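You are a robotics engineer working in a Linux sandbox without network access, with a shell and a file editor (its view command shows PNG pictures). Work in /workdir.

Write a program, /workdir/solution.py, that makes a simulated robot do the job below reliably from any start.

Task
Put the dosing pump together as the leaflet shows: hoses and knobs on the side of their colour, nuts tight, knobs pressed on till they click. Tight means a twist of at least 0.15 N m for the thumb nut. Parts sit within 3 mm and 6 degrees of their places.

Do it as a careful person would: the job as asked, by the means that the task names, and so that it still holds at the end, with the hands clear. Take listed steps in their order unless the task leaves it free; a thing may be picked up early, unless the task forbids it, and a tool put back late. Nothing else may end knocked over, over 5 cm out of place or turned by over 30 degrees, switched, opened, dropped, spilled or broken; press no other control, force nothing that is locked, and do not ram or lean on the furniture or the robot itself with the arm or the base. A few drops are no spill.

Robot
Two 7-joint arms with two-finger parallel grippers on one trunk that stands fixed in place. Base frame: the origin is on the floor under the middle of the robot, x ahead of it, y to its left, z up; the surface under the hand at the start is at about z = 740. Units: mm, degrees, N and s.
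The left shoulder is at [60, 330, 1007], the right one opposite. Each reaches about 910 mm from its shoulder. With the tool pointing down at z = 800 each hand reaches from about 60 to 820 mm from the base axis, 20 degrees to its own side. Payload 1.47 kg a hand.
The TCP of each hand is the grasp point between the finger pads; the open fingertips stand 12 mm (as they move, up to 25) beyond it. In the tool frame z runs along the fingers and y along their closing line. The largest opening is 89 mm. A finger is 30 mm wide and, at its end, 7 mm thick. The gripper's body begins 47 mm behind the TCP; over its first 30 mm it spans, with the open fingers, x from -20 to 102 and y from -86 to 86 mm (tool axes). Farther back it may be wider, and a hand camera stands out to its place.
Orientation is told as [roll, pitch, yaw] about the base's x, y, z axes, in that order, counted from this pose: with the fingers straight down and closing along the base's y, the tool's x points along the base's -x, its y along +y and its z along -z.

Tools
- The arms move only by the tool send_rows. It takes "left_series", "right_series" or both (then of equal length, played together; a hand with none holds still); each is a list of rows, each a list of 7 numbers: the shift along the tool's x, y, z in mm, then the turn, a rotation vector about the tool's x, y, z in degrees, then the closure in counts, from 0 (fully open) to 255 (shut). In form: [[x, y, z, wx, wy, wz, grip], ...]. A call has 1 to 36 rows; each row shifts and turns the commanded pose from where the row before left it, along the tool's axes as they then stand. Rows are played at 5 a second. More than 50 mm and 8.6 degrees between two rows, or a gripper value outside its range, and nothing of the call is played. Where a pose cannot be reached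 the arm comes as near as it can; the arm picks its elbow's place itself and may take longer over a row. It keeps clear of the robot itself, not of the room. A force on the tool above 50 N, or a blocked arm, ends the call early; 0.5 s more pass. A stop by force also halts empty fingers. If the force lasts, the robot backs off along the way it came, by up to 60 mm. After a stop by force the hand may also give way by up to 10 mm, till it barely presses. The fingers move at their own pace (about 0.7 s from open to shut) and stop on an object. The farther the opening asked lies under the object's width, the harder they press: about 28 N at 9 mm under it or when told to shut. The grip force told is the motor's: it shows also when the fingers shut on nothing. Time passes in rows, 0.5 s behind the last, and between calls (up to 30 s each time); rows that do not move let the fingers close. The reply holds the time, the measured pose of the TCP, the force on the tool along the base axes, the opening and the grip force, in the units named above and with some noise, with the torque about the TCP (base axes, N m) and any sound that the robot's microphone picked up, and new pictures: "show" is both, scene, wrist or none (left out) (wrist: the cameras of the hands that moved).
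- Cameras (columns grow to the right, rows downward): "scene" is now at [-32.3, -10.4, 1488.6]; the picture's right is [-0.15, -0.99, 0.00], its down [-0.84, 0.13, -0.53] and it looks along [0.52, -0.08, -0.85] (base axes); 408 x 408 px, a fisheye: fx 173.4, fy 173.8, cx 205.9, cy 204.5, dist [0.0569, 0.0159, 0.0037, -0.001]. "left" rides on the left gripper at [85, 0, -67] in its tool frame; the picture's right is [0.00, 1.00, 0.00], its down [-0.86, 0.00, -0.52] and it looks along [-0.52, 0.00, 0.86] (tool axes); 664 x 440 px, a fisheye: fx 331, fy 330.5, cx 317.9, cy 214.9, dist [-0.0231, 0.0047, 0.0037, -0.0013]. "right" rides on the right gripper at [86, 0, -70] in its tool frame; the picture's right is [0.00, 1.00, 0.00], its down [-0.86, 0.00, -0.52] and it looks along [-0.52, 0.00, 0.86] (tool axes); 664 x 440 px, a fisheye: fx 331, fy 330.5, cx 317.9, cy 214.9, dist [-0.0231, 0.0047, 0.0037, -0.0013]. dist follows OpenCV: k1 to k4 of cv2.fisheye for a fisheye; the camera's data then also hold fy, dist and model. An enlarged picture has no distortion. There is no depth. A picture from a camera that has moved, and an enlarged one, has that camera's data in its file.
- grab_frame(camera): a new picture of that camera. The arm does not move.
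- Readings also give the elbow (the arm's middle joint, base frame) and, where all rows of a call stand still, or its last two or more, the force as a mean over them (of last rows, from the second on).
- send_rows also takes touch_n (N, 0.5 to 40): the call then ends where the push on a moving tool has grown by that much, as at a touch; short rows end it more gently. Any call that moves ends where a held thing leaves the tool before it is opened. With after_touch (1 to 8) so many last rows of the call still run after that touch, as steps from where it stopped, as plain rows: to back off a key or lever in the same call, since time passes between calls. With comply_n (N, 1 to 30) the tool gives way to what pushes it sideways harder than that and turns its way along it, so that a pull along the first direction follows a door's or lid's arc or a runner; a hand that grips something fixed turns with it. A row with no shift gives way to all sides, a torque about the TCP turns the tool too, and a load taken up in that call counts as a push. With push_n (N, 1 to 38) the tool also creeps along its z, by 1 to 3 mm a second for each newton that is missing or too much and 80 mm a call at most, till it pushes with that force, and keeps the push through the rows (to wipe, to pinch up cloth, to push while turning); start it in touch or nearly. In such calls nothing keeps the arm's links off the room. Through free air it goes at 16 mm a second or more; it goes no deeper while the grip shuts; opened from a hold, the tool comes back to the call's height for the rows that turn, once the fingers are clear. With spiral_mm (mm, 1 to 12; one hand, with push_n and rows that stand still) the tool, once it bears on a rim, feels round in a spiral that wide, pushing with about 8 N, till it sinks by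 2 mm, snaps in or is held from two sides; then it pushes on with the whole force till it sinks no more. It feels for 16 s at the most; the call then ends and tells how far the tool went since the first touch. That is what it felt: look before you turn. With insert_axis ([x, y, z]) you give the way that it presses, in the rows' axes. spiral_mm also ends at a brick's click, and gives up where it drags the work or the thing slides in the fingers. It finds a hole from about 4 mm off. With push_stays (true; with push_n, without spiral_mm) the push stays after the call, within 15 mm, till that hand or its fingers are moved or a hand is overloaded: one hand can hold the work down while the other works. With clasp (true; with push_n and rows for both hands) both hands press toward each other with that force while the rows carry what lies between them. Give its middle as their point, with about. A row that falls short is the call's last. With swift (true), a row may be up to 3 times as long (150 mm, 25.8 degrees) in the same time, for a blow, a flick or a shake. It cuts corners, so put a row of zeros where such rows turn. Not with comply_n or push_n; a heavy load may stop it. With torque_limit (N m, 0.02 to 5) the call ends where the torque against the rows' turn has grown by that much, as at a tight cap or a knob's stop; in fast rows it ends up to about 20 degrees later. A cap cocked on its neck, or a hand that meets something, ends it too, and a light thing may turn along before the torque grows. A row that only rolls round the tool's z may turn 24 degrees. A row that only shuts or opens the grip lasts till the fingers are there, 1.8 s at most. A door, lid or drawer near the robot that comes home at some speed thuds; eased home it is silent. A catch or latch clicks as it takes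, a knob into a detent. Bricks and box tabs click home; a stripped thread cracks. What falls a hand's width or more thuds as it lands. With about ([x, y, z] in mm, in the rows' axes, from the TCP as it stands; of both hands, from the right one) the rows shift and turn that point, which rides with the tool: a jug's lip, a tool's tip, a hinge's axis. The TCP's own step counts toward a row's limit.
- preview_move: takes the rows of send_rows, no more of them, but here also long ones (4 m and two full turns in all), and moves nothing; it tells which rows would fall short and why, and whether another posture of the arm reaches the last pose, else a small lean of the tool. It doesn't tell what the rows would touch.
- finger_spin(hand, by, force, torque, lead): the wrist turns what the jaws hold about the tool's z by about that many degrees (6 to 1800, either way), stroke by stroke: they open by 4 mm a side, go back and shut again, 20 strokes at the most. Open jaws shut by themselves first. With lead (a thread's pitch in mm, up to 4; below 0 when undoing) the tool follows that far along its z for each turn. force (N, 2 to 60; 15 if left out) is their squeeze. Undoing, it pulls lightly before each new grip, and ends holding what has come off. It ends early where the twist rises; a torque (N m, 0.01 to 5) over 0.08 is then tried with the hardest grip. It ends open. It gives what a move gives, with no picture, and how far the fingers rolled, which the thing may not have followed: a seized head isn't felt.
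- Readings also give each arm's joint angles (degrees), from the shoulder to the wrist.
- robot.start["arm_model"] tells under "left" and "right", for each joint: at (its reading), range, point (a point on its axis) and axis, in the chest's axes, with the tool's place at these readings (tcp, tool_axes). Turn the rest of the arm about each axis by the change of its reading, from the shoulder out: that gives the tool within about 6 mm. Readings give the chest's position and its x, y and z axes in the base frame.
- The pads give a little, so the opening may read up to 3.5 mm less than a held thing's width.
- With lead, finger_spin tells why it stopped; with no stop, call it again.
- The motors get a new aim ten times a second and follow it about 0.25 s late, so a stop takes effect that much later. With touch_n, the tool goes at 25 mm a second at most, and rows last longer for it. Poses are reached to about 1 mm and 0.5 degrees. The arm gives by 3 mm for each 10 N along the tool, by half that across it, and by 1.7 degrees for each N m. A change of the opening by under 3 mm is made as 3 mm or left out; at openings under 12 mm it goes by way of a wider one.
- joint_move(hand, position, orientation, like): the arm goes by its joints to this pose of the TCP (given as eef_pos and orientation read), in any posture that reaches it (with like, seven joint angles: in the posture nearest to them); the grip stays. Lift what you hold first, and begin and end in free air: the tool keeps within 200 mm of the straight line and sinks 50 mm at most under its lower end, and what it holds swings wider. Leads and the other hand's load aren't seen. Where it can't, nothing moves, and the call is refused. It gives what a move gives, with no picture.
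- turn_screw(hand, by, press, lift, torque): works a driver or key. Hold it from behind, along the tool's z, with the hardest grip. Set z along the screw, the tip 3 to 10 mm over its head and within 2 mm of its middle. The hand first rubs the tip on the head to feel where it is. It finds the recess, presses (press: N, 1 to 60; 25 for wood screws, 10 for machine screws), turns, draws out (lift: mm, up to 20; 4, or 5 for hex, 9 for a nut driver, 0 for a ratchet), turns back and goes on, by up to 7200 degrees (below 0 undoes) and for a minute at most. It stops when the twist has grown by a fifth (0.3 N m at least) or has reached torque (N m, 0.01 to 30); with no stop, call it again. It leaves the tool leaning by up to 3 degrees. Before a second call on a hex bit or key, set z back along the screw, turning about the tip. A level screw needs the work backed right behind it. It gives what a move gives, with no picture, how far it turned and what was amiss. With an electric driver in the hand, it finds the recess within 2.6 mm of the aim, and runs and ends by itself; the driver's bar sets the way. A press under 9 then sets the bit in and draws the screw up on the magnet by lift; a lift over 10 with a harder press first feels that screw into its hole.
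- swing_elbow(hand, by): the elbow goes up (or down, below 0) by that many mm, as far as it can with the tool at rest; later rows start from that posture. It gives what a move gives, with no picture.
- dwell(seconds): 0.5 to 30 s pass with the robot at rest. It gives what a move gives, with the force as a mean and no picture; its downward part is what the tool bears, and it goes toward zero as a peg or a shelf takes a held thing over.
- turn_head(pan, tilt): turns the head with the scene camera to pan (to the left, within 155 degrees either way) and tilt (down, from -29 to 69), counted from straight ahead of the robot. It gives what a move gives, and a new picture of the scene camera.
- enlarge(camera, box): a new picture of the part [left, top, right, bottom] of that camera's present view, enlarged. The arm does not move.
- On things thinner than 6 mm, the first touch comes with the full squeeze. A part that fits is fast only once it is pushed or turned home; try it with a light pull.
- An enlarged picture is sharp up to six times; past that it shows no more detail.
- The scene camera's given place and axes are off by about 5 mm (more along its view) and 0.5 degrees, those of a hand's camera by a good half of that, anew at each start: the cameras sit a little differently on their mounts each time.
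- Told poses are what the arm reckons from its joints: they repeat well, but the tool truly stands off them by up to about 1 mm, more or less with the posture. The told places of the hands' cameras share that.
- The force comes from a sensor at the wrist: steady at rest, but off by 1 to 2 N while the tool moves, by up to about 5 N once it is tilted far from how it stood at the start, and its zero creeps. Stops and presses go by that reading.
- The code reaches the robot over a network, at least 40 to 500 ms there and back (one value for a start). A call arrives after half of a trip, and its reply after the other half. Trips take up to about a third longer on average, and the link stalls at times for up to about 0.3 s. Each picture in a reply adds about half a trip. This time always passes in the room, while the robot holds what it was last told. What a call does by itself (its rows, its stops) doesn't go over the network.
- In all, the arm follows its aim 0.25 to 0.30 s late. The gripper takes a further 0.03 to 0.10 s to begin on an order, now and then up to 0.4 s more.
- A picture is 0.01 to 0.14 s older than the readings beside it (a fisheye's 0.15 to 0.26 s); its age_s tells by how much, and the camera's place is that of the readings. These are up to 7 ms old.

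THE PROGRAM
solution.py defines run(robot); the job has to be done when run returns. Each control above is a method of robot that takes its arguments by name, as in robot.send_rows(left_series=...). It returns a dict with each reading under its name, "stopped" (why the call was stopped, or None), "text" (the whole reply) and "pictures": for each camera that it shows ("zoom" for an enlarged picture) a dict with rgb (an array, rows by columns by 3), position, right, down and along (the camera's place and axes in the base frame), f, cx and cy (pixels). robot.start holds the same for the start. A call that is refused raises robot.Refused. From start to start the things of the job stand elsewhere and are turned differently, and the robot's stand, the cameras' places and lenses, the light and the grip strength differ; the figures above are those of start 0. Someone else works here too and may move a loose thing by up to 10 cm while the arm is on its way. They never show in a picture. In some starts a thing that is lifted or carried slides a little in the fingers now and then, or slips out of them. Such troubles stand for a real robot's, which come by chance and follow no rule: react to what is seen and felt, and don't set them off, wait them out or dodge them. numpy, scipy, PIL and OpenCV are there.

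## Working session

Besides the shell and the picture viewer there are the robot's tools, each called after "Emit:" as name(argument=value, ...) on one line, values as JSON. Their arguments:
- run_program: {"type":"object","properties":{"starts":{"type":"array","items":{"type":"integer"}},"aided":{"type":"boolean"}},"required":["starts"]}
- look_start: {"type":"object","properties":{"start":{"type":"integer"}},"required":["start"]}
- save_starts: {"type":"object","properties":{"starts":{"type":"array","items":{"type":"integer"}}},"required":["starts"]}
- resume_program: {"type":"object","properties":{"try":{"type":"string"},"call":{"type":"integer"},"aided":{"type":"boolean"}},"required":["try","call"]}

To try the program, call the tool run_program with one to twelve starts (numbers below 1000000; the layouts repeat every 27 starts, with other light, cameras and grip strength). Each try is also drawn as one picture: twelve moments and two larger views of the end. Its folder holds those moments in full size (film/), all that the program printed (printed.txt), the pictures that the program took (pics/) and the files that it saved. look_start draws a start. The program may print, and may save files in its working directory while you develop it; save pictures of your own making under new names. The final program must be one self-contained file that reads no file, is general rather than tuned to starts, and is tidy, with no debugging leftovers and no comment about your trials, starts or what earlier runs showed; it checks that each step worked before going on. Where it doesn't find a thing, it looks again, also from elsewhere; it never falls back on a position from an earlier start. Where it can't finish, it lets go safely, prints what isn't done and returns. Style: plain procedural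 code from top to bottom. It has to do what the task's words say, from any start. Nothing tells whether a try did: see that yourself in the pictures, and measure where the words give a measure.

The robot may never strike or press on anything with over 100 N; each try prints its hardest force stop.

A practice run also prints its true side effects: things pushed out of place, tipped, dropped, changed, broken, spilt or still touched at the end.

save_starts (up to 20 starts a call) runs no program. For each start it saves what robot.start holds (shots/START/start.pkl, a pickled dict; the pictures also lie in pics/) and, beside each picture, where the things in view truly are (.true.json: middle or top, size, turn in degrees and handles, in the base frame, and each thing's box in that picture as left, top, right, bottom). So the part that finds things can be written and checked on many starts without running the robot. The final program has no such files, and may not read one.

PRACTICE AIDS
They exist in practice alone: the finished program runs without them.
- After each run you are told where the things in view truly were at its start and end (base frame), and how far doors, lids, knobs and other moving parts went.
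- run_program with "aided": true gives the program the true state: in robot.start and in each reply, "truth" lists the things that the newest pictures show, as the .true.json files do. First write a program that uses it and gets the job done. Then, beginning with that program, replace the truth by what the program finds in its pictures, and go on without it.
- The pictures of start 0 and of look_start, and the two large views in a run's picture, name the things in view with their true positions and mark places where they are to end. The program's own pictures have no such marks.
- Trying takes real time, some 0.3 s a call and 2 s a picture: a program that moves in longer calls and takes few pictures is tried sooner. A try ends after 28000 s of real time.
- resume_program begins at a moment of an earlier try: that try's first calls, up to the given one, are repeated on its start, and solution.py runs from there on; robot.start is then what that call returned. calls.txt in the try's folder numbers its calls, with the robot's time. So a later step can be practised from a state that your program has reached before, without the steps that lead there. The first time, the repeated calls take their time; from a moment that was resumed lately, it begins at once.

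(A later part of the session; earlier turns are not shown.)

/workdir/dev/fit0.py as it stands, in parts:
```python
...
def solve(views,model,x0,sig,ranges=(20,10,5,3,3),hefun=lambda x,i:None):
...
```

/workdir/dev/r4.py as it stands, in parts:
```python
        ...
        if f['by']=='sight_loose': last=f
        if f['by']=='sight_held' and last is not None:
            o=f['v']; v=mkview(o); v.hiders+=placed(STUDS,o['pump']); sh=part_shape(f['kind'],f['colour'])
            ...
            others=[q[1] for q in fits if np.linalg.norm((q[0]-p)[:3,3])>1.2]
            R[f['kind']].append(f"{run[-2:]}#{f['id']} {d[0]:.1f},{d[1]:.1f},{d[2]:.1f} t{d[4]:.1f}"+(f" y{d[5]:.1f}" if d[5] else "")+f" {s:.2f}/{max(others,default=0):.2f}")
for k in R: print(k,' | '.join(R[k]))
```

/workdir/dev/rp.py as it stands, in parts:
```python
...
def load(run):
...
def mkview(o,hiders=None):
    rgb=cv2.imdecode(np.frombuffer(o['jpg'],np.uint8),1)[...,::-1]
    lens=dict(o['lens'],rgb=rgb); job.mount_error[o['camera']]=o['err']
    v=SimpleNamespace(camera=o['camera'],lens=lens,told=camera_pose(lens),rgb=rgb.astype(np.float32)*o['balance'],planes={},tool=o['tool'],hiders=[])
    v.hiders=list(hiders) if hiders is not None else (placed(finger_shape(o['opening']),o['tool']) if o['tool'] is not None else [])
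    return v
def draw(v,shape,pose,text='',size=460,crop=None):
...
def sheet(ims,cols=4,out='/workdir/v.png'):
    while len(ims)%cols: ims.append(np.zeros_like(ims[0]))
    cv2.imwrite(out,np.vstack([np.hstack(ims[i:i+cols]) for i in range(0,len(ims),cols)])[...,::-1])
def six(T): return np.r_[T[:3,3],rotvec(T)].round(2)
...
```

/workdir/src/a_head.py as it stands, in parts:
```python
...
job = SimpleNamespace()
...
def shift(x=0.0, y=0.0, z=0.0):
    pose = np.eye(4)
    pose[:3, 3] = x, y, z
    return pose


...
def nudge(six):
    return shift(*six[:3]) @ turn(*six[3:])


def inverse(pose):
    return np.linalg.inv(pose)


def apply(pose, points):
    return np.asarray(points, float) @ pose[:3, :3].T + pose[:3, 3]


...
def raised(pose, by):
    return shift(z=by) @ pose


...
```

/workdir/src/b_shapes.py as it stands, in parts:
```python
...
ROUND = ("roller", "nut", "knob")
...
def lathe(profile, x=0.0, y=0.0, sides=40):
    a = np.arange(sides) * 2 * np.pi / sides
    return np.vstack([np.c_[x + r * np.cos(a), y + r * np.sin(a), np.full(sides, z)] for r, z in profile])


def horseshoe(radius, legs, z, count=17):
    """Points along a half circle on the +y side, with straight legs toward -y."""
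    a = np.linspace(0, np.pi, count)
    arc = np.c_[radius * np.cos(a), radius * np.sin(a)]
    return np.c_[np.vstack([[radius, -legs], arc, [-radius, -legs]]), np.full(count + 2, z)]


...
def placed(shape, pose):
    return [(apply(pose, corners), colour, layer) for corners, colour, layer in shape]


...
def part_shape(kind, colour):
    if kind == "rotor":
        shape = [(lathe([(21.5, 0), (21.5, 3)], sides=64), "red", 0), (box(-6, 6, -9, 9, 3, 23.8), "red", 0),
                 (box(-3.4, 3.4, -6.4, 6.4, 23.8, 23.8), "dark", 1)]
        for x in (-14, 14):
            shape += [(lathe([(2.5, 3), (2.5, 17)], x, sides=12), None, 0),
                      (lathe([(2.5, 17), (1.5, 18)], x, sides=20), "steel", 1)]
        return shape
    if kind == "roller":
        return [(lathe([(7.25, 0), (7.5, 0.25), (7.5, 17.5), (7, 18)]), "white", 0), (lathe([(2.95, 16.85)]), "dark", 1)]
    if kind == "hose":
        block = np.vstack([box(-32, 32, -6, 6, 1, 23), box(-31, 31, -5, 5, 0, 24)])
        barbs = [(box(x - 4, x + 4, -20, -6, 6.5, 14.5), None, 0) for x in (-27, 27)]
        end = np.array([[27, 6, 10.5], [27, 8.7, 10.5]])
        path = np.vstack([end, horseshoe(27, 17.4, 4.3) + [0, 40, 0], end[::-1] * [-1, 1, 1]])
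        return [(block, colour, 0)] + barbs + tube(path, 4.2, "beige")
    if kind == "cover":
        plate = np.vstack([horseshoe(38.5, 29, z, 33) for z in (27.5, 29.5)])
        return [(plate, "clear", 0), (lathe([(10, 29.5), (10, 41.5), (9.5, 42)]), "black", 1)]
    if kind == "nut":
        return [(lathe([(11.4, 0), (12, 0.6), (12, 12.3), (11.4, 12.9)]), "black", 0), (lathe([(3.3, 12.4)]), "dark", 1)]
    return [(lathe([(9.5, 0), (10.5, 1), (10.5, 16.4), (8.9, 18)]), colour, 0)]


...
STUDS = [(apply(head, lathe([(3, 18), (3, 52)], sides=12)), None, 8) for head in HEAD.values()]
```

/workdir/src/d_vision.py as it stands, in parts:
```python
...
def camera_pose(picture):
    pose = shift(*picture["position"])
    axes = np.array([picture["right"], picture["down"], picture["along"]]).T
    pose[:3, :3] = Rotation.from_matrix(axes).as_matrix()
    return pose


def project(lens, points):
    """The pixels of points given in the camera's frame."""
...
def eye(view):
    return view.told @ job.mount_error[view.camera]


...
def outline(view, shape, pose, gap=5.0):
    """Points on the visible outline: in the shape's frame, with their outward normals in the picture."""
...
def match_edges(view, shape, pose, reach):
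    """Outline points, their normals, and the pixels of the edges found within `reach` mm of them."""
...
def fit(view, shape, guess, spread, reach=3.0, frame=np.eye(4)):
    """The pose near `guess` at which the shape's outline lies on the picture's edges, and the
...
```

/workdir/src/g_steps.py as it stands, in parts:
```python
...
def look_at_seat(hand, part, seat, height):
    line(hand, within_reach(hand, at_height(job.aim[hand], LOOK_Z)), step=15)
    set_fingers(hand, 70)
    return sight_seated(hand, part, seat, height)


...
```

View /workdir/v.png

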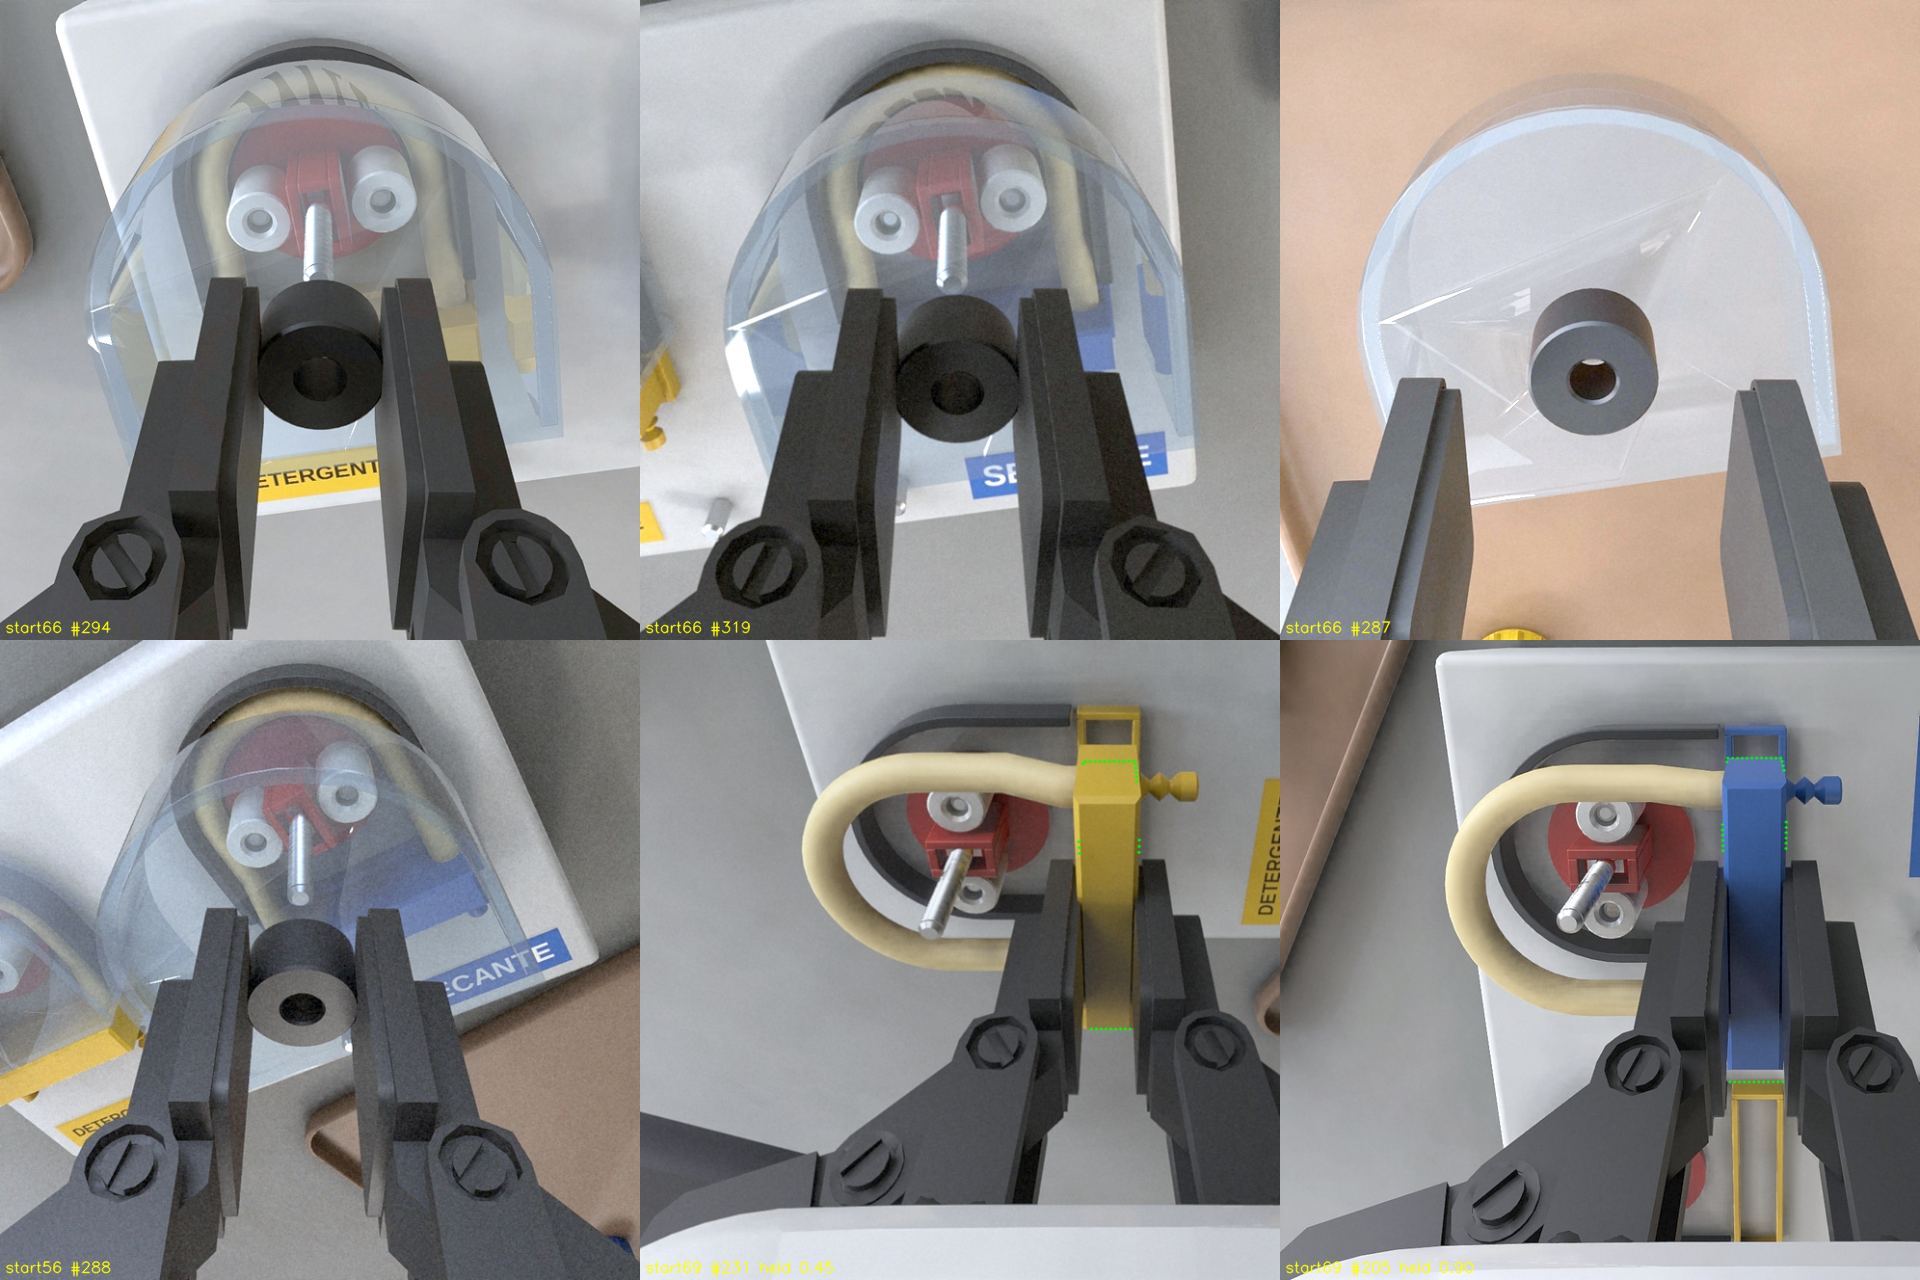

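```bash
cd /workdir && cat > dev/icp.py <<'E'
exec(open('/workdir/dev/rp.py').read())
from scipy.spatial import cKDTree
def views_of(kind,n=12,sep=12,pat='runs/015_start*'):
    keep=[]
    for run in sorted(glob.glob(pat)):
        V,F=load(run)
        for f in F:
            if f['by']=='sight_loose' and f['kind']==kind and f['share']>.5 and abs(f['pose'][2,3]-744)<.1:
                d=(inverse(f['pose'])@camera_pose(f['v']['lens']))[:3,3]
                if all(np.linalg.norm(d-k[3])>sep for k in keep) and len(keep)<n:
                    v=mkview(f['v'],f['hiders']); v.E=f['v']['err']; keep.append([v,f['pose'],f['colour'],d])
    return keep
def pts(v,sh,pose):
    o=outline(v,sh,pose,2.5); P=np.vstack([x[0] for x in o]); N=np.vstack([x[1] for x in o])
    return project(v.lens,apply(inverse(eye(v))@pose,P)),N
def icp(mk,p,D,reaches=(2.5,1.5,1,1,.8),spin=2):
  p=np.array(p,float)
  for it,reach in enumerate(reaches):
    J=[];R=[]
    for k,d in enumerate(D):
        v,pose,c,_=d; job.mount_error[v.camera]=v.E
        pose,s=fit(v,mk(p,c),pose,[2,2,0,0,0,spin],reach); d[1]=pose; print(round(s,2),end=' ')
        P,N,Ed=match_edges(v,mk(p,c),pose,reach); ok=np.isfinite(Ed[:,0]); N,Ed=N[ok],Ed[ok]
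        sc=np.linalg.norm(pose[:3,3]-v.told[:3,3])/v.lens['f']
        def res(q,T):
            X,M=pts(v,mk(q,c),T); dd,i=cKDTree(np.c_[X,M*10]).query(np.c_[Ed,N*10]); return ((X[i]-Ed)*M[i]).sum(1)*sc
        r0=res(p,pose); Jk=np.zeros((len(r0),len(p)+3*len(D)))
        for i in range(len(p)):
            h=.2*np.eye(len(p))[i]; Jk[:,i]=(res(p+h,pose)-res(p-h,pose))/.4
        for j,i in enumerate((0,1,5)):
            h=.2*np.eye(6)[i]; Jk[:,len(p)+3*k+j]=(res(p,pose@nudge(h))-res(p,pose@nudge(-h)))/.4
        w=1/np.sqrt(1+(r0/(.25*reach))**2)*(np.abs(Jk).max(1)<2.5); J.append(Jk*w[:,None]); R.append(r0*w)
    J=np.vstack(J);R=np.concatenate(R)
    p=p-np.linalg.solve(J.T@J+np.eye(J.shape[1])*.5,J.T@R)[:len(p)]
    print('\n',p.round(2).tolist(),R.std().round(3),flush=True)
  ims=[]
  for v,pose,c,_ in D[:4]:
    job.mount_error[v.camera]=v.E; ims.append(draw(v,mk(p,c),pose,size=480))
  sheet(ims,4)
  return p
E
cat > dev/prof4.py <<'E'
exec(open('/workdir/dev/icp.py').read())
def mk(p,c):
    R,L,z0,z1,r,zb,zt,ch,rh,zh=p
    plate=np.vstack([horseshoe(R,L,z,33) for z in (z0,z1)])
    return [(plate,'clear',0),(lathe([(r,zb),(r,zt-ch),(r-ch,zt)]),'black',1),(lathe([(rh,zh)]),'dark',2)]
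D=views_of('cover',14); print([d[3].round().tolist() for d in D])
icp(mk,[38.5,29,27.5,29.5,10,29.5,42,.5,4,41.5],D)
E
python3 dev/prof4.py & cat > dev/r6.py <<'E'
exec(open('/workdir/dev/rp.py').read())
V,F=load('runs/015_start69'); last=None
for f in F:
    if f['by']=='sight_loose': last=f
    if f['by']=='sight_held' and f['kind']=='hose' and last is not None:
        o=f['v']; sh=part_shape(f['kind'],f['colour'])
        lv=mkview(last['v']); lp,ls=fit(lv,sh,last['pose'],[1.5,1.5,0,0,0,4],1.5); print('loose',six(inverse(last['pose'])@lp),ls)
        hold=inverse(raised(last['v']['tool'],-30))@lp; hold[1,3]=o['held'][2][1,3]; last=None
        v=mkview(o); v.hiders+=placed(STUDS,o['pump'])
        pads=inverse(hold)@shift(z=18)
        fits=[fit(v,sh,v.tool@shift(x,0,s)@hold,[1,.5,3,0,3,0],2.5,pads) for s in (0,3,6,9,-3) for x in (0,-3,3)]
        p,s=max(fits,key=lambda q:q[1]); print(f['id'],six(inverse(v.tool@hold@pads)@p@pads),s,six(hold))
E
python3 dev/r6.py; wait; grep -A14 "install hose" runs/015_start69/log.txt | grep -v "   >" | cut -c1-170
```

```text
[[77.0, 34.0, 260.0], [82.0, 30.0, 156.0], [42.0, 73.0, 262.0], [44.0, 75.0, 157.0], [-81.0, 31.0, 260.0], [-81.0, 29.0, 156.0], [84.0, -7.0, 262.0], [86.0, 0.0, 158.0], [15.0, 85.0, 261.0], [15.0, 85.0, 157.0], [33.0, 60.0, 272.0], [35.0, 62.0, 169.0], [14.0, 71.0, 272.0], [14.0, 70.0, 168.0]]
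0.74 0.83 0.76 0.67 0.9 0.57 0.93 0.89 0.75 0.69 0.83 0.8 0.8 0.71 
 [38.75, 29.05, 28.35, 29.2, 9.91, 29.55, 42.2, 0.3, 3.81, 41.83] 0.26
0.85 0.87 0.85 0.88 0.93 0.61 0.93 0.93 0.92 0.86 0.84 0.86 0.88 0.86 
 [38.82, 29.01, 28.57, 29.26, 9.93, 29.55, 42.18, 0.32, 3.79, 41.83] 0.17
0.86 0.9 0.89 0.89 0.93 0.61 0.93 0.94 0.92 0.91 0.83 0.88 0.88 0.89 
 [38.86, 28.99, 28.65, 29.27, 9.96, 29.51, 42.12, 0.38, 3.78, 41.74] 0.124
loose [ 0.67 -0.02  0.    0.    0.   -0.04] 0.9812834224598931
205 [-2.07 -0.11 -0.93  0.   -0.1  -0.  ] 0.7890909090909091 [  -1.      0.     37.94 -178.23   -0.03  -24.84]
loose [ 0.82 -0.01  0.    0.    0.    0.11] 0.3342036553524804
231 [ 6.05 -0.26 -0.01 -0.    0.08 -0.  ] 0.7624113475177305 [   2.12    0.     33.6  -179.93   -0.27    0.43]
loose [0.24 0.04 0.   0.   0.   0.09] 0.3464566929133858
257 [-1.66  0.21 -4.45 -0.   -0.13 -0.  ] 0.7442748091603053 [  0.59   0.    33.71 179.92   0.07  -0.09]
0.88 0.91 0.89 0.9 0.93 0.6 0.92 0.93 0.92 0.93 0.86 0.91 0.87 0.91 
 [38.88, 28.98, 28.68, 29.27, 9.97, 29.51, 42.09, 0.41, 3.76, 41.68] 0.121
0.88 0.92 0.9 0.92 0.93 0.6 0.93 0.95 0.92 0.94 0.89 0.9 0.87 0.92 
 [38.89, 28.97, 28.73, 29.27, 9.98, 29.52, 42.08, 0.42, 3.72, 41.61] 0.103
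[331|191] == install hose blue right [ 654. -226.  744.] 0 [-25.   0. 178.] 26 5.12
[338|195] loose hose 5 [-1.16 -2.2   0.  ] 2.7 0.82
[341|198] loose hose 1.5 [1.94 0.64 0.  ] -0.0 0.88
[346|200] grip 12.0 28.0 [-0.1  0.2  0.7] [-0.1 -0.2 -0.1]
[354|205] held hose ([0.5, -0.1, -0.5], [-1.4, -0.0], 0.9) ([-1.9, -0.1, 2.5], [2.6, -0.0], 0.86) ([2.6, 0.0, 8.1], [6.5, -0.0], 0.46) ([2.5, 0.2, -4.9], [-0.3, -0.0], 0.
[354|206] pump [-0.08 -0.22 -0.17] [-0.02  0.08 -0.05] 0.93
[357|207] lined [-0.1   0.03 23.8 ]
[360|208] down [-0.13 -0.42  6.1 ] [-0.5 -0.2  0.7]
[369|209] spiral [-0.5   0.27  0.1 ] [-1.2 -0.4  2.4]
[376|215] pump [-0.19 -0.21 -0.16] [0.03 0.15 0.02] 0.88
[376|216] seated hose 0 ([1.5, 0.4, -0.2], [-0.1, 0.0, -0.0], 0.93) ([-0.2, 0.4, -3.1], [-0.2, 0.1, 0.2], 0.68) ([-0.8, 0.4, 1.1], [-0.2, -0.0, -0.1], 0.85)
[376|216] == install hose yellow left [653. 240. 744.] 0 [  0.   0. 180.] 26 1.06
[386|221] loose hose 5 [-1.95  0.5   0.  ] -0.2 0.8
[390|224] loose hose 1.5 [0.01 0.49 0.  ] -0.0 0.66
[394|226] grip 12.0 27.6 [0.3 0.2 0.5] [ 0.2 -0.2  0.4]
[403|231] held hose ([0.4, 0.6, -0.1], [0.5, 0.0], 0.21) ([0.4, 0.1, 4.9], [0.3, -0.0], 0.15) ([-0.2, 0.2, 6.9], [1.3, 0.0], 0.45) ([0.3, 0.5, -3.0], [0.5, 0.0], 0.2)
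[403|232] pump [-1.1   0.43  0.28] [ 0.07  0.07 -0.22] 0.86
[406|233] lined [ 0.54 -0.25 24.89]
[408|234] down [-0.33 -0.71 12.39] [ 0.2 -0.2  1. ]
[417|235] spiral [-2.33  2.65  0.12] [ 0.4 -1.5  1. ]
[423|241] pump [-0.2   0.26 -0.07] [0.04 0.04 0.  ] 0.82
[423|242] seated hose 0 ([1.2, 1.5, 3.1], [-0.7, 0.1, 2.3], 0.91) ([-0.3, -0.7, 1.9], [0.1, -0.1, -2.7], 0.31) ([0.5, 0.6, 6.6], [0.1, 0.0, -5.0], 0.22)
[423|242] == install hose yellow right [603. -26. 795.] 0 [  0.   0. 180.] 26 0.0
[432|247] loose hose 5 [ 2.61 -0.27  0.  ] 0.1 0.87
[436|250] loose hose 1.5 [ 0.63 -0.11  0.  ] -0.0 0.82
[440|252] grip 12.0 28.0 [ 0.4 -0.9  1.2] [-0.3  0.4  0.4]
[446|257] held hose ([-0.1, 0.2, -2.5], [0.9, -0.0], 0.55) ([0.7, 0.4, 7.0], [0.3, -0.0], 0.12) ([0.5, 0.5, 7.2], [0.5, -0.0], 0.16) ([0.3, 0.1, -2.6], [0.7, 0.0], 0.53)
[446|258] pump [ 1.22 -0.42  0.13] [0.02 0.07 0.2 ] 0.86
[449|259] lined [-0.21 -0.2  23.98]
[453|260] down [ 0.8   0.15 -2.52] [0.7 0.2 1. ]
[460|266] pump [ 0.    0.21 -0.44] [-0.01  0.06  0.07] 0.82
[460|267] seated hose 0 ([-0.0, 0.0, -1.0], [0.0, -0.1, 0.2], 0.96) ([-1.8, 0.1, 3.6], [0.0, -0.1, 0.0], 0.82) ([-1.2, 0.1, 5.4], [0.0, -0.1, -0.0], 0.69)
[460|267] == install cover yellow right [ 683. -340.  744.] 0 [  -0.   -0. -140.] 34 0.38
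[467|271] loose cover 5 [ 0.94 -0.02  0.  ] 2.8 0.8
[471|274] loose cover 1.5 [0.04 0.26 0.  ] 0.2 0.95
[475|276] grip 19.5 28.3 [-0.2 -0.2  0.9] [ 0.1  0.  -0. ]
```

```bash
cd /workdir && python3 - <<'E'
s=open('src/b_shapes.py').read()
s=s.replace('''horseshoe(38.5, 29, z, 33) for z in (27.5, 29.5)])
        return [(plate, "clear", 0), (lathe([(10, 29.5), (10, 41.5), (9.5, 42)]), "black", 1)]''','''horseshoe(38.9, 29, z, 33) for z in (28.7, 29.3)])
        boss = lathe([(10, 29.5), (10, 41.6), (9.6, 42)])
        return [(plate, "clear", 0), (boss, "black", 1), (lathe([(3.75, 41.6)]), "dark", 2)]''')
open('src/b_shapes.py','w').write(s)
E
sed -i "s/if f\['by'\]=='sight_held' and last is not None:/if f['by']=='sight_held' and last is not None and f['kind'] in sys.argv[2]:/" dev/r4.py
cat > dev/r7.py <<'E'
exec(open('/workdir/dev/rp.py').read())
from collections import defaultdict
R=defaultdict(list); part=int(sys.argv[1])
for run in sorted(glob.glob(sys.argv[2]))[part::2]:
    V,F=load(run); ids=set()
    for f in F:
        if f['by']=='sight_seated' and f['id'] not in ids:
            ids.add(f['id'])
            o=f['v']; v=mkview(o); sh=part_shape(f['kind'],f['colour'])
            if f['kind'] in('rotor','roller','hose'): v.hiders+=placed(STUDS,o['pump'])
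            spread=[.4,.4,1,0,0,0 if f['kind'] in ROUND else 2]
            fits=[fit(v,sh,raised(f['guess'],s),spread,1.5) for s in (0,3,6,9)]
            p,s=fits[0]; d=six(inverse(f['guess'])@p)
            others=[q[1] for q in fits if np.linalg.norm((q[0]-p)[:3,3])>1.2]
            R[f['kind']].append(f"{run[-2:]}#{f['id']} {d[0]:.1f},{d[1]:.1f},{d[2]:.1f}"+(f" y{d[5]:.1f}" if d[5] else "")+f" {s:.2f}/{max(others,default=0):.2f}".replace('0.','.'))
for k in R: print(k,' | '.join(R[k][:14]))
E
(python3 dev/r4.py 0 cover; python3 dev/r7.py 0 'runs/015_start*') > /tmp/a.txt & (python3 dev/r4.py 1 cover; python3 dev/r7.py 1 'runs/015_start*') > /tmp/b.txt; wait; cat /tmp/a.txt /tmp/b.txt
```

```text
cover 57#255 0.9,0.6,-2.2 t0.4 y0.8 0.47/0.45 | 57#281 1.9,-0.2,-1.0 t0.1 y-0.5 0.58/0.57 | 62#268 0.3,-0.4,-0.1 t0.6 y-0.0 0.85/0.57 | 62#293 0.2,1.1,0.7 t-0.2 y0.7 0.71/0.54 | 69#281 1.7,-0.4,-0.8 t0.3 y-0.1 0.49/0.51 | 69#306 -0.1,-0.3,-0.0 t-0.1 y-0.2 0.64/0.53
rotor 55#66 -0.2,0.3,-0.4 y-0.4 .68/.47 | 55#91 0.1,-0.3,-0.3 y-0.1 .74/.55 | 57#66 0.1,-0.2,-0.5 y0.1 .81/.51 | 57#91 0.0,-0.2,0.1 y0.0 .77/.49 | 62#82 0.1,0.5,-0.1 y-0.1 .81/.48 | 62#106 -0.2,0.4,-0.3 y-0.1 .80/.48 | 69#66 -0.3,-0.2,-0.3 y0.5 .61/.54 | 69#91 -0.5,0.2,0.2 y0.5 .64/.52
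roller 55#117 -0.4,-0.6,-1.0 .95/.47 | 55#141 0.1,0.3,-0.6 .75/.41 | 55#166 -0.1,0.2,-0.5 .97/.46 | 55#230 -0.0,-0.1,-0.1 .96/.42 | 57#115 0.3,-0.7,0.4 1.00/.45 | 57#141 -0.2,0.5,-0.6 1.00/.43 | 57#166 0.2,-0.1,0.2 .96/.49 | 57#191 0.5,0.2,0.9 .93/.47 | 62#130 -0.2,0.6,-0.5 .98/.50 | 62#154 0.1,-0.4,0.1 1.00/.42 | 62#178 0.2,-0.3,-0.4 .74/.75 | 62#203 -0.3,0.3,-1.1 .93/.46 | 69#115 0.6,0.2,1.3 .97/.86 | 69#141 -0.7,1.1,-2.2 .94/.47
hose 55#255 -1.2,0.3,-1.8 y0.2 .31/.29 | 55#280 -0.5,-0.5,-0.6 y1.2 .34/.28 | 55#436 -0.1,0.1,1.0 y1.0 .36/.44 | 57#215 0.2,0.5,-0.5 y0.1 .67/.44 | 57#241 0.6,0.2,-0.6 y0.6 .73/.40 | 62#228 -0.7,-0.2,-0.5 y-0.1 .78/.28 | 62#254 -0.1,0.3,-0.7 y-0.8 .70/.37 | 69#216 -0.6,0.6,-2.3 y0.8 .45/.35 | 69#242 0.6,1.7,3.8 y2.1 .48/.67 | 69#267 -0.5,0.0,-0.1 y0.2 .73/.38
cover 57#266 -0.5,-0.1,1.1 y-0.4 .63/.33 | 57#291 1.3,-0.3,0.4 y0.2 .60/.14 | 62#278 -0.0,0.9,-0.4 y-0.1 .51/.13 | 62#303 -0.6,-0.0,-0.1 y-0.1 .62/.43 | 69#291 1.1,0.6,0.3 y-0.4 .63/.19 | 69#316 0.5,0.3,0.8 y-0.5 .48/.29
nut 57#315 -0.0,0.1,0.1 .75/.33 | 57#326 0.1,-0.4,-0.1 .73/.39 | 57#351 -0.1,0.1,0.2 .73/.30 | 57#362 0.1,0.1,-0.2 .61/.33 | 62#327 0.1,-0.1,0.2 .69/.35 | 62#338 0.1,-0.3,-0.1 .60/.38 | 62#363 0.1,-0.1,0.2 .70/.31 | 62#374 0.1,-0.1,-0.0 .64/.34 | 69#340 -0.1,0.1,0.2 .80/.32 | 69#351 -0.1,0.0,-0.2 .66/.36 | 69#386 -0.1,-0.0,0.2 .74/.24 | 69#397 -0.0,0.0,-0.1 .67/.37
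knob 57#387 0.2,-0.1,-0.1 .80/.93 | 57#416 0.0,0.2,0.4 .80/.93 | 62#398 -0.0,-0.1,0.4 .82/.28 | 62#427 -0.5,0.0,0.7 .83/.94 | 69#422 0.0,0.1,-0.1 .84/.91 | 69#452 -0.2,-0.1,-0.1 .83/.92
cover 56#263 1.1,-0.6,-0.3 t-0.5 y-2.1 0.48/0.44 | 56#288 0.0,0.7,0.4 t0.2 y0.2 0.62/0.45 | 61#310 0.1,0.7,0.9 t-0.3 y2.4 0.65/0.33 | 61#336 0.1,0.4,2.3 t0.9 y0.1 0.67/0.66 | 66#294 1.3,-0.0,-0.4 t-4.6 y0.8 0.73/0.56 | 66#319 0.8,-0.5,0.4 t-1.7 y2.9 0.49/0.51 | 79#271 1.2,0.0,-0.5 t-0.8 y0.3 0.51/0.50 | 79#296 -0.1,-0.3,1.9 t-2.8 y0.0 0.64/0.62
rotor 56#76 -0.2,0.2,-0.5 y0.1 .67/.52 | 56#101 -0.3,-0.3,0.2 y-0.4 .83/.51 | 61#82 -0.3,-0.4,0.1 y-0.1 .84/.56 | 61#108 0.3,-0.1,-0.3 y0.0 .64/.55 | 66#108 0.0,0.6,-0.2 y0.1 .80/.46 | 66#133 0.2,-0.1,-0.2 y-0.1 .79/.47 | 79#83 0.1,-0.3,-0.3 y-0.2 .75/.56 | 79#108 -0.3,-0.4,0.2 y0.6 .70/.45
roller 56#125 -0.0,1.0,-0.3 .97/.49 | 56#149 0.4,-1.1,-0.9 .72/.36 | 56#175 -0.5,-0.4,-1.4 .99/.53 | 56#199 0.3,0.4,-0.6 .74/.48 | 61#133 -0.7,-0.4,-1.9 1.00/.49 | 61#198 0.3,-0.9,0.6 .98/.48 | 61#223 -0.1,0.5,-0.3 .99/.49 | 61#247 0.1,0.0,-0.0 1.00/.45 | 66#157 -0.3,0.2,-1.1 .95/.46 | 66#181 -0.2,0.2,-0.4 1.00/.38 | 66#207 -0.3,-0.3,-0.7 1.00/.50 | 66#231 0.2,-0.3,0.4 1.00/.46 | 79#133 0.0,-1.1,0.5 .43/.43 | 79#158 0.7,1.0,1.7 1.00/.89
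hose 56#224 0.4,-0.2,-0.4 y0.0 .68/.37 | 56#249 0.1,0.4,-0.4 y0.2 .61/.35 | 61#271 0.2,-0.1,-0.4 y-0.2 .66/.39 | 61#296 0.6,-0.1,-0.6 y0.1 .70/.38 | 66#255 -0.5,0.6,-0.1 y-0.1 .70/.45 | 66#280 0.2,-0.2,-0.3 y0.1 .70/.40 | 79#231 0.3,-1.0,-2.1 y0.2 .32/.42 | 79#257 -0.5,0.2,-0.6 y0.4 .70/.35
cover 56#273 0.7,0.7,0.8 y0.5 .66/.19 | 56#298 0.2,1.1,0.5 y-1.8 .47/.18 | 61#321 -0.2,0.8,1.3 y-2.8 .66/.16 | 61#346 0.4,-0.2,1.0 y3.2 .64/.27 | 66#304 0.3,-0.4,0.6 y-0.1 .61/.20 | 66#329 0.0,-0.0,-1.3 y0.3 .53/.14 | 79#281 -0.1,-0.2,0.9 y0.2 .48/.07 | 79#306 0.4,0.3,1.0 y0.9 .64/.35
nut 56#322 -0.1,-0.1,-0.0 .77/.43 | 56#333 -0.1,0.1,-0.3 .70/.51 | 56#358 -0.2,-0.2,0.3 .75/.39 | 56#369 0.0,0.1,-0.0 .65/.43 | 61#370 -0.1,0.1,0.2 .75/.43 | 61#381 -0.0,0.1,-0.1 .67/.42 | 61#406 -0.1,0.3,0.5 .75/.39 | 61#417 -0.2,0.3,-0.1 .68/.46 | 66#353 0.1,-0.2,0.3 .75/.38 | 66#364 0.2,-0.1,0.1 .71/.38 | 66#389 0.1,-0.3,0.6 .75/.37 | 66#400 0.0,-0.1,-0.2 .58/.47 | 79#330 -0.0,-0.3,0.2 .75/.43 | 79#341 0.1,-0.0,-0.1 .70/.46
knob 56#394 -0.2,-0.3,0.4 .86/.35 | 56#424 0.0,-0.0,0.1 .78/.31 | 61#442 0.2,-0.1,-0.1 .80/.91 | 61#471 -0.0,-0.0,0.1 .83/.33 | 66#425 0.2,-0.1,0.1 .80/.26 | 66#454 0.0,-0.0,0.2 .87/.27 | 79#402 -0.1,-0.1,0.1 .80/.91 | 79#432 -0.1,0.1,0.4 .81/.89
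```

```bash
cd /workdir && cat > dev/r8.py <<'E'
exec(open('/workdir/dev/rp.py').read())
ims=[]
for run,ids in (('015_start55',(255,280)),('015_start79',(231,402,271,296))):
    V,F=load('runs/'+run)
    for i in ids:
        f=[f for f in F if f['id']==i][0]; o=f['v']; v=mkview(o); sh=part_shape(f['kind'],f['colour'])
        pose=f['guess']
        if f['kind']=='knob':
            for s in (0,3,6):
                p,q=fit(v,sh,raised(pose,s),[.4,.4,1,0,0,0],1.5); print(six(inverse(pose)@p),q)
        if f['kind']=='cover':
            last=[g for g in F if g['by']=='sight_loose' and g['id']<i][-1]
            lp,ls=fit(mkview(last['v']),sh,last['pose'],[1.5,1.5,0,0,0,4],1.5); hold=inverse(raised(last['v']['tool'],-30))@lp; pose=v.tool@hold; job.mount_error[o['camera']]=o['err']
        ims.append(draw(v,sh,pose,str(i),640))
sheet(ims,3)
E
python3 dev/r8.py
```

```text
[-0.12 -0.11  0.05  0.    0.    0.  ] 0.7974683544303798
[ 0.16 -0.53  1.09  0.    0.    0.  ] 0.8742138364779874
[ 0.43 -0.96  2.14  0.    0.    0.  ] 0.90625
```

View /workdir/v.png

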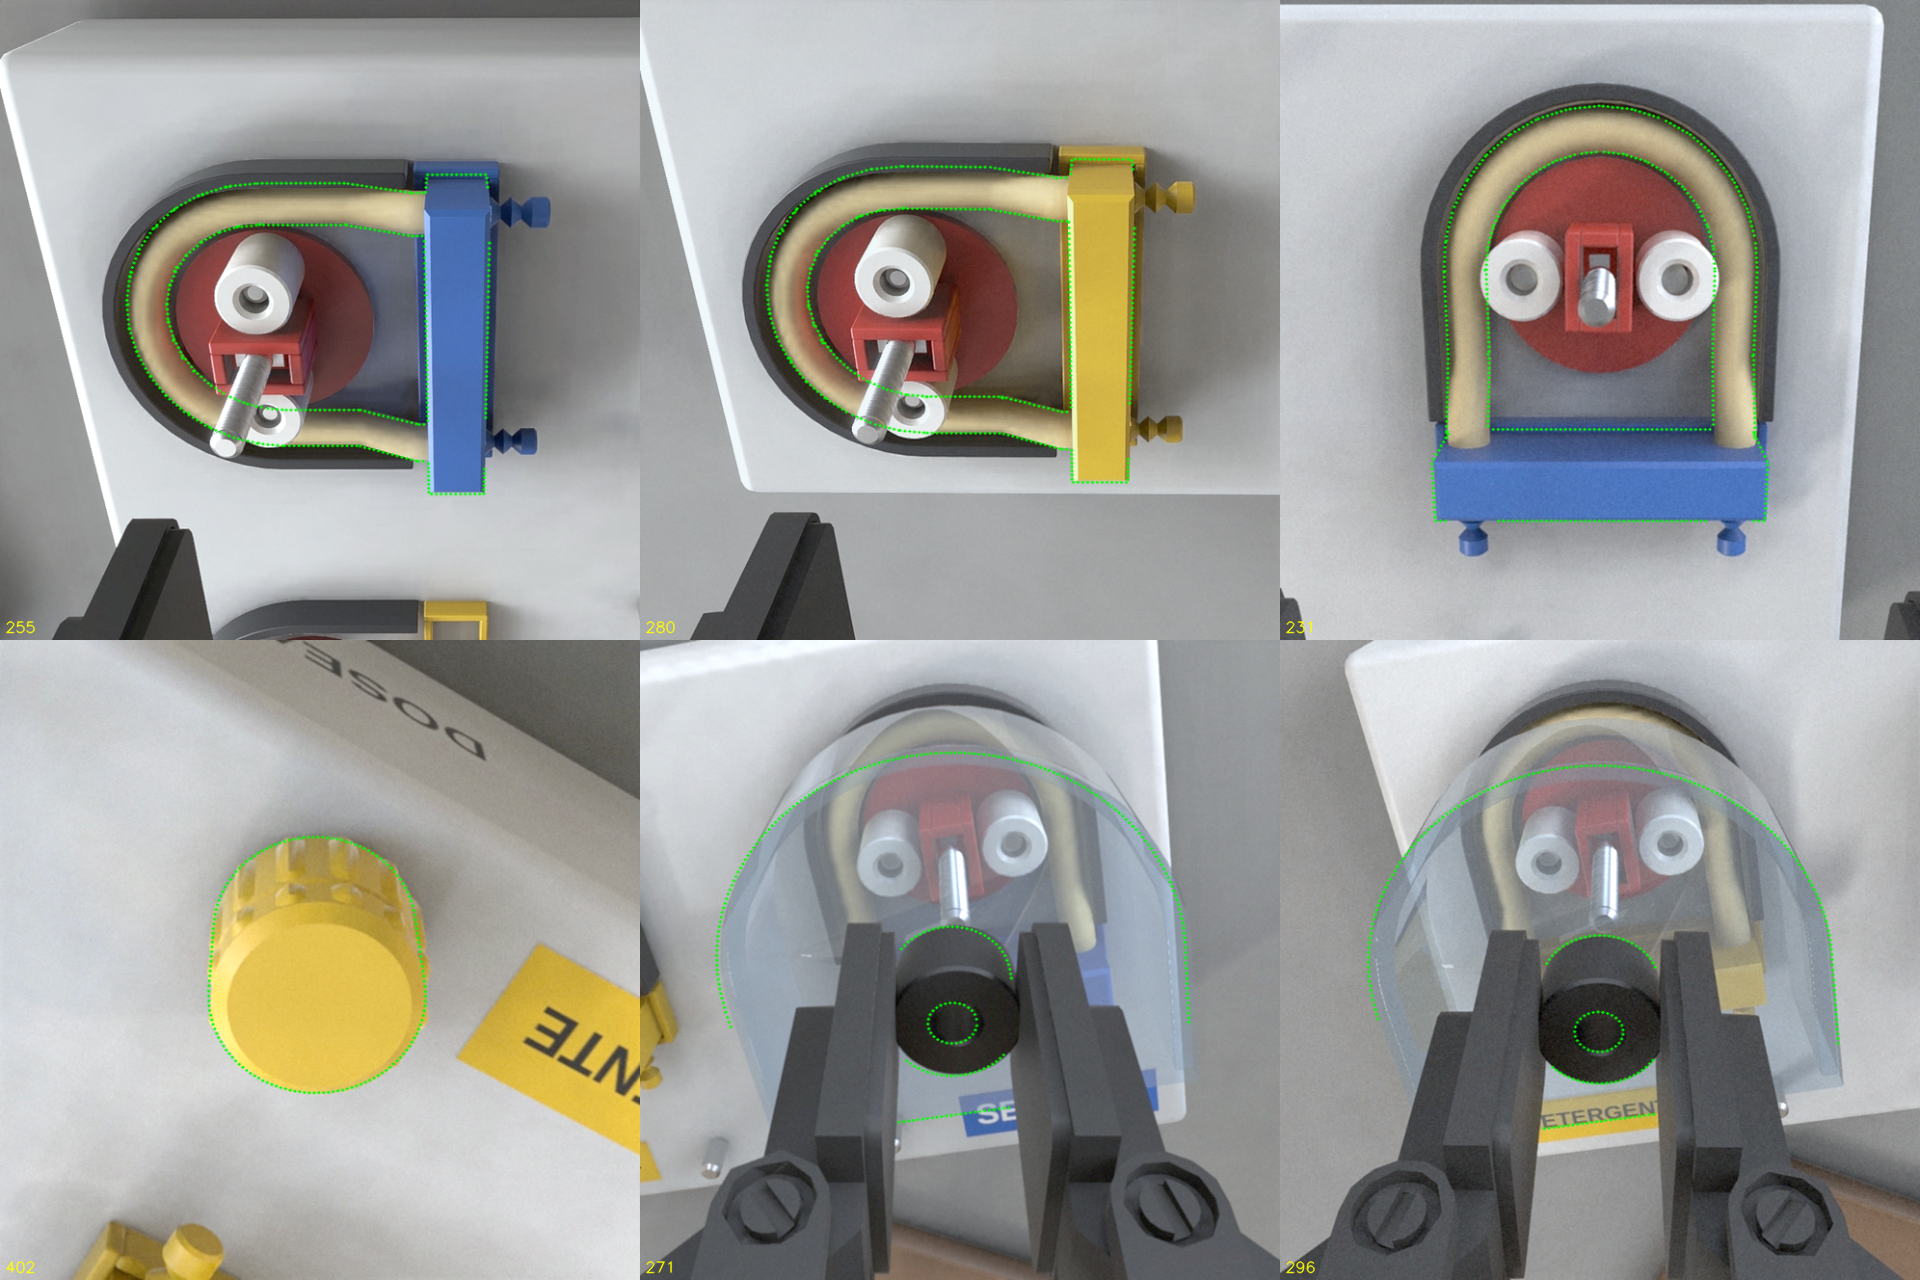

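```bash
cd /workdir && grep -H -E "open (0\.|[0-5]\.)|thud|heard" runs/00[4-9]*/printed.txt runs/01[0-4]*/printed.txt | grep -v snap | cut -c1-190 | head -20; grep -E "^\[(2[0-9][0-9])\]" runs/012_start3/printed.txt | sed -n 1,40p | grep -A9 "cover left" | cut -c1-150;  grep -A9 "cover right" runs/012_start31/printed.txt | cut -c1-150
```

```text
runs/012_start0/printed.txt:[353]    grip [ 1. -0. 47.] yaw -80 tilt 0 open 0.0 at [585.0, 398.0, 750.0]
runs/012_start0/printed.txt:[354]    up [-0. -0. 53.] yaw -80 tilt 0 open 0.0 at [585.0, 398.0, 750.0]
[221] == cover left [628. 308. 744.]
[234]    grip [ 1.  5. 35.] yaw -160 tilt 0 open 19.6 at [632.0, 308.0, 765.0]
[236]    up [ 1.  4. 35.] yaw -160 tilt 0 open 19.6 at [633.0, 307.0, 878.0]
[241]    > send_rows ['left hand out of reach, approached as far as the arm can: row 15 (row 15: joint 7 at its end (1 is at the shoulder); short by 1
[241]    over [ 0.  5. 35.] yaw -160 tilt 0 open 19.6 at [578.0, 42.0, 878.0]
[244]    hover [ 0.  5. 36.] yaw -160 tilt 0 open 19.6 at [578.0, 42.0, 877.0]
[248]    > send_rows ['left hand out of reach, approached as far as the arm can: row 9 (row 9: the arm is stretched; short by 11.0 mm and 4.0 degrees)
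[248]    back [ 1.  5. 36.] yaw -160 tilt 0 open 19.6 at [732.0, 108.0, 877.0]
[249]    down [ 1.  5. 35.] yaw -161 tilt 4 open 19.6 at [733.0, 108.0, 772.0]
[254]    > send_rows ['left hand out of reach, approached as far as the arm can: row 5 (row 5: the arm is stretched; short by 18.0 mm and 0.0 degrees)
[309] == cover right [ 630. -380.  744.]
[328]    grip [ 2. -5. 35.] yaw -20 tilt 0 open 19.6 at [635.0, -380.0, 765.0]
[330]    up [ 1. -5. 36.] yaw -20 tilt 0 open 19.6 at [635.0, -380.0, 878.0]
[336]    over [-0. -6. 38.] yaw -17 tilt 2 open 19.1 at [509.0, 27.0, 876.0]
[339]    hover [-0. -5. 38.] yaw -17 tilt 2 open 19.1 at [509.0, 27.0, 875.0]
[345]    back [ 0. -4. 39.] yaw -16 tilt 2 open 19.1 at [634.0, -379.0, 875.0]
[348]    down [ 1. -5. 42.] yaw -15 tilt 0 open 19.1 at [636.0, -380.0, 765.0]
[352] == nut left [500. 285. 744.]
[365]    grip [ 0.  0. 21.] yaw -80 tilt 0 open 24.4 at [500.0, 285.0, 751.0]
[367]    up [ 0.  0. 21.] yaw -80 tilt 0 open 24.4 at [500.0, 285.0, 864.0]
```

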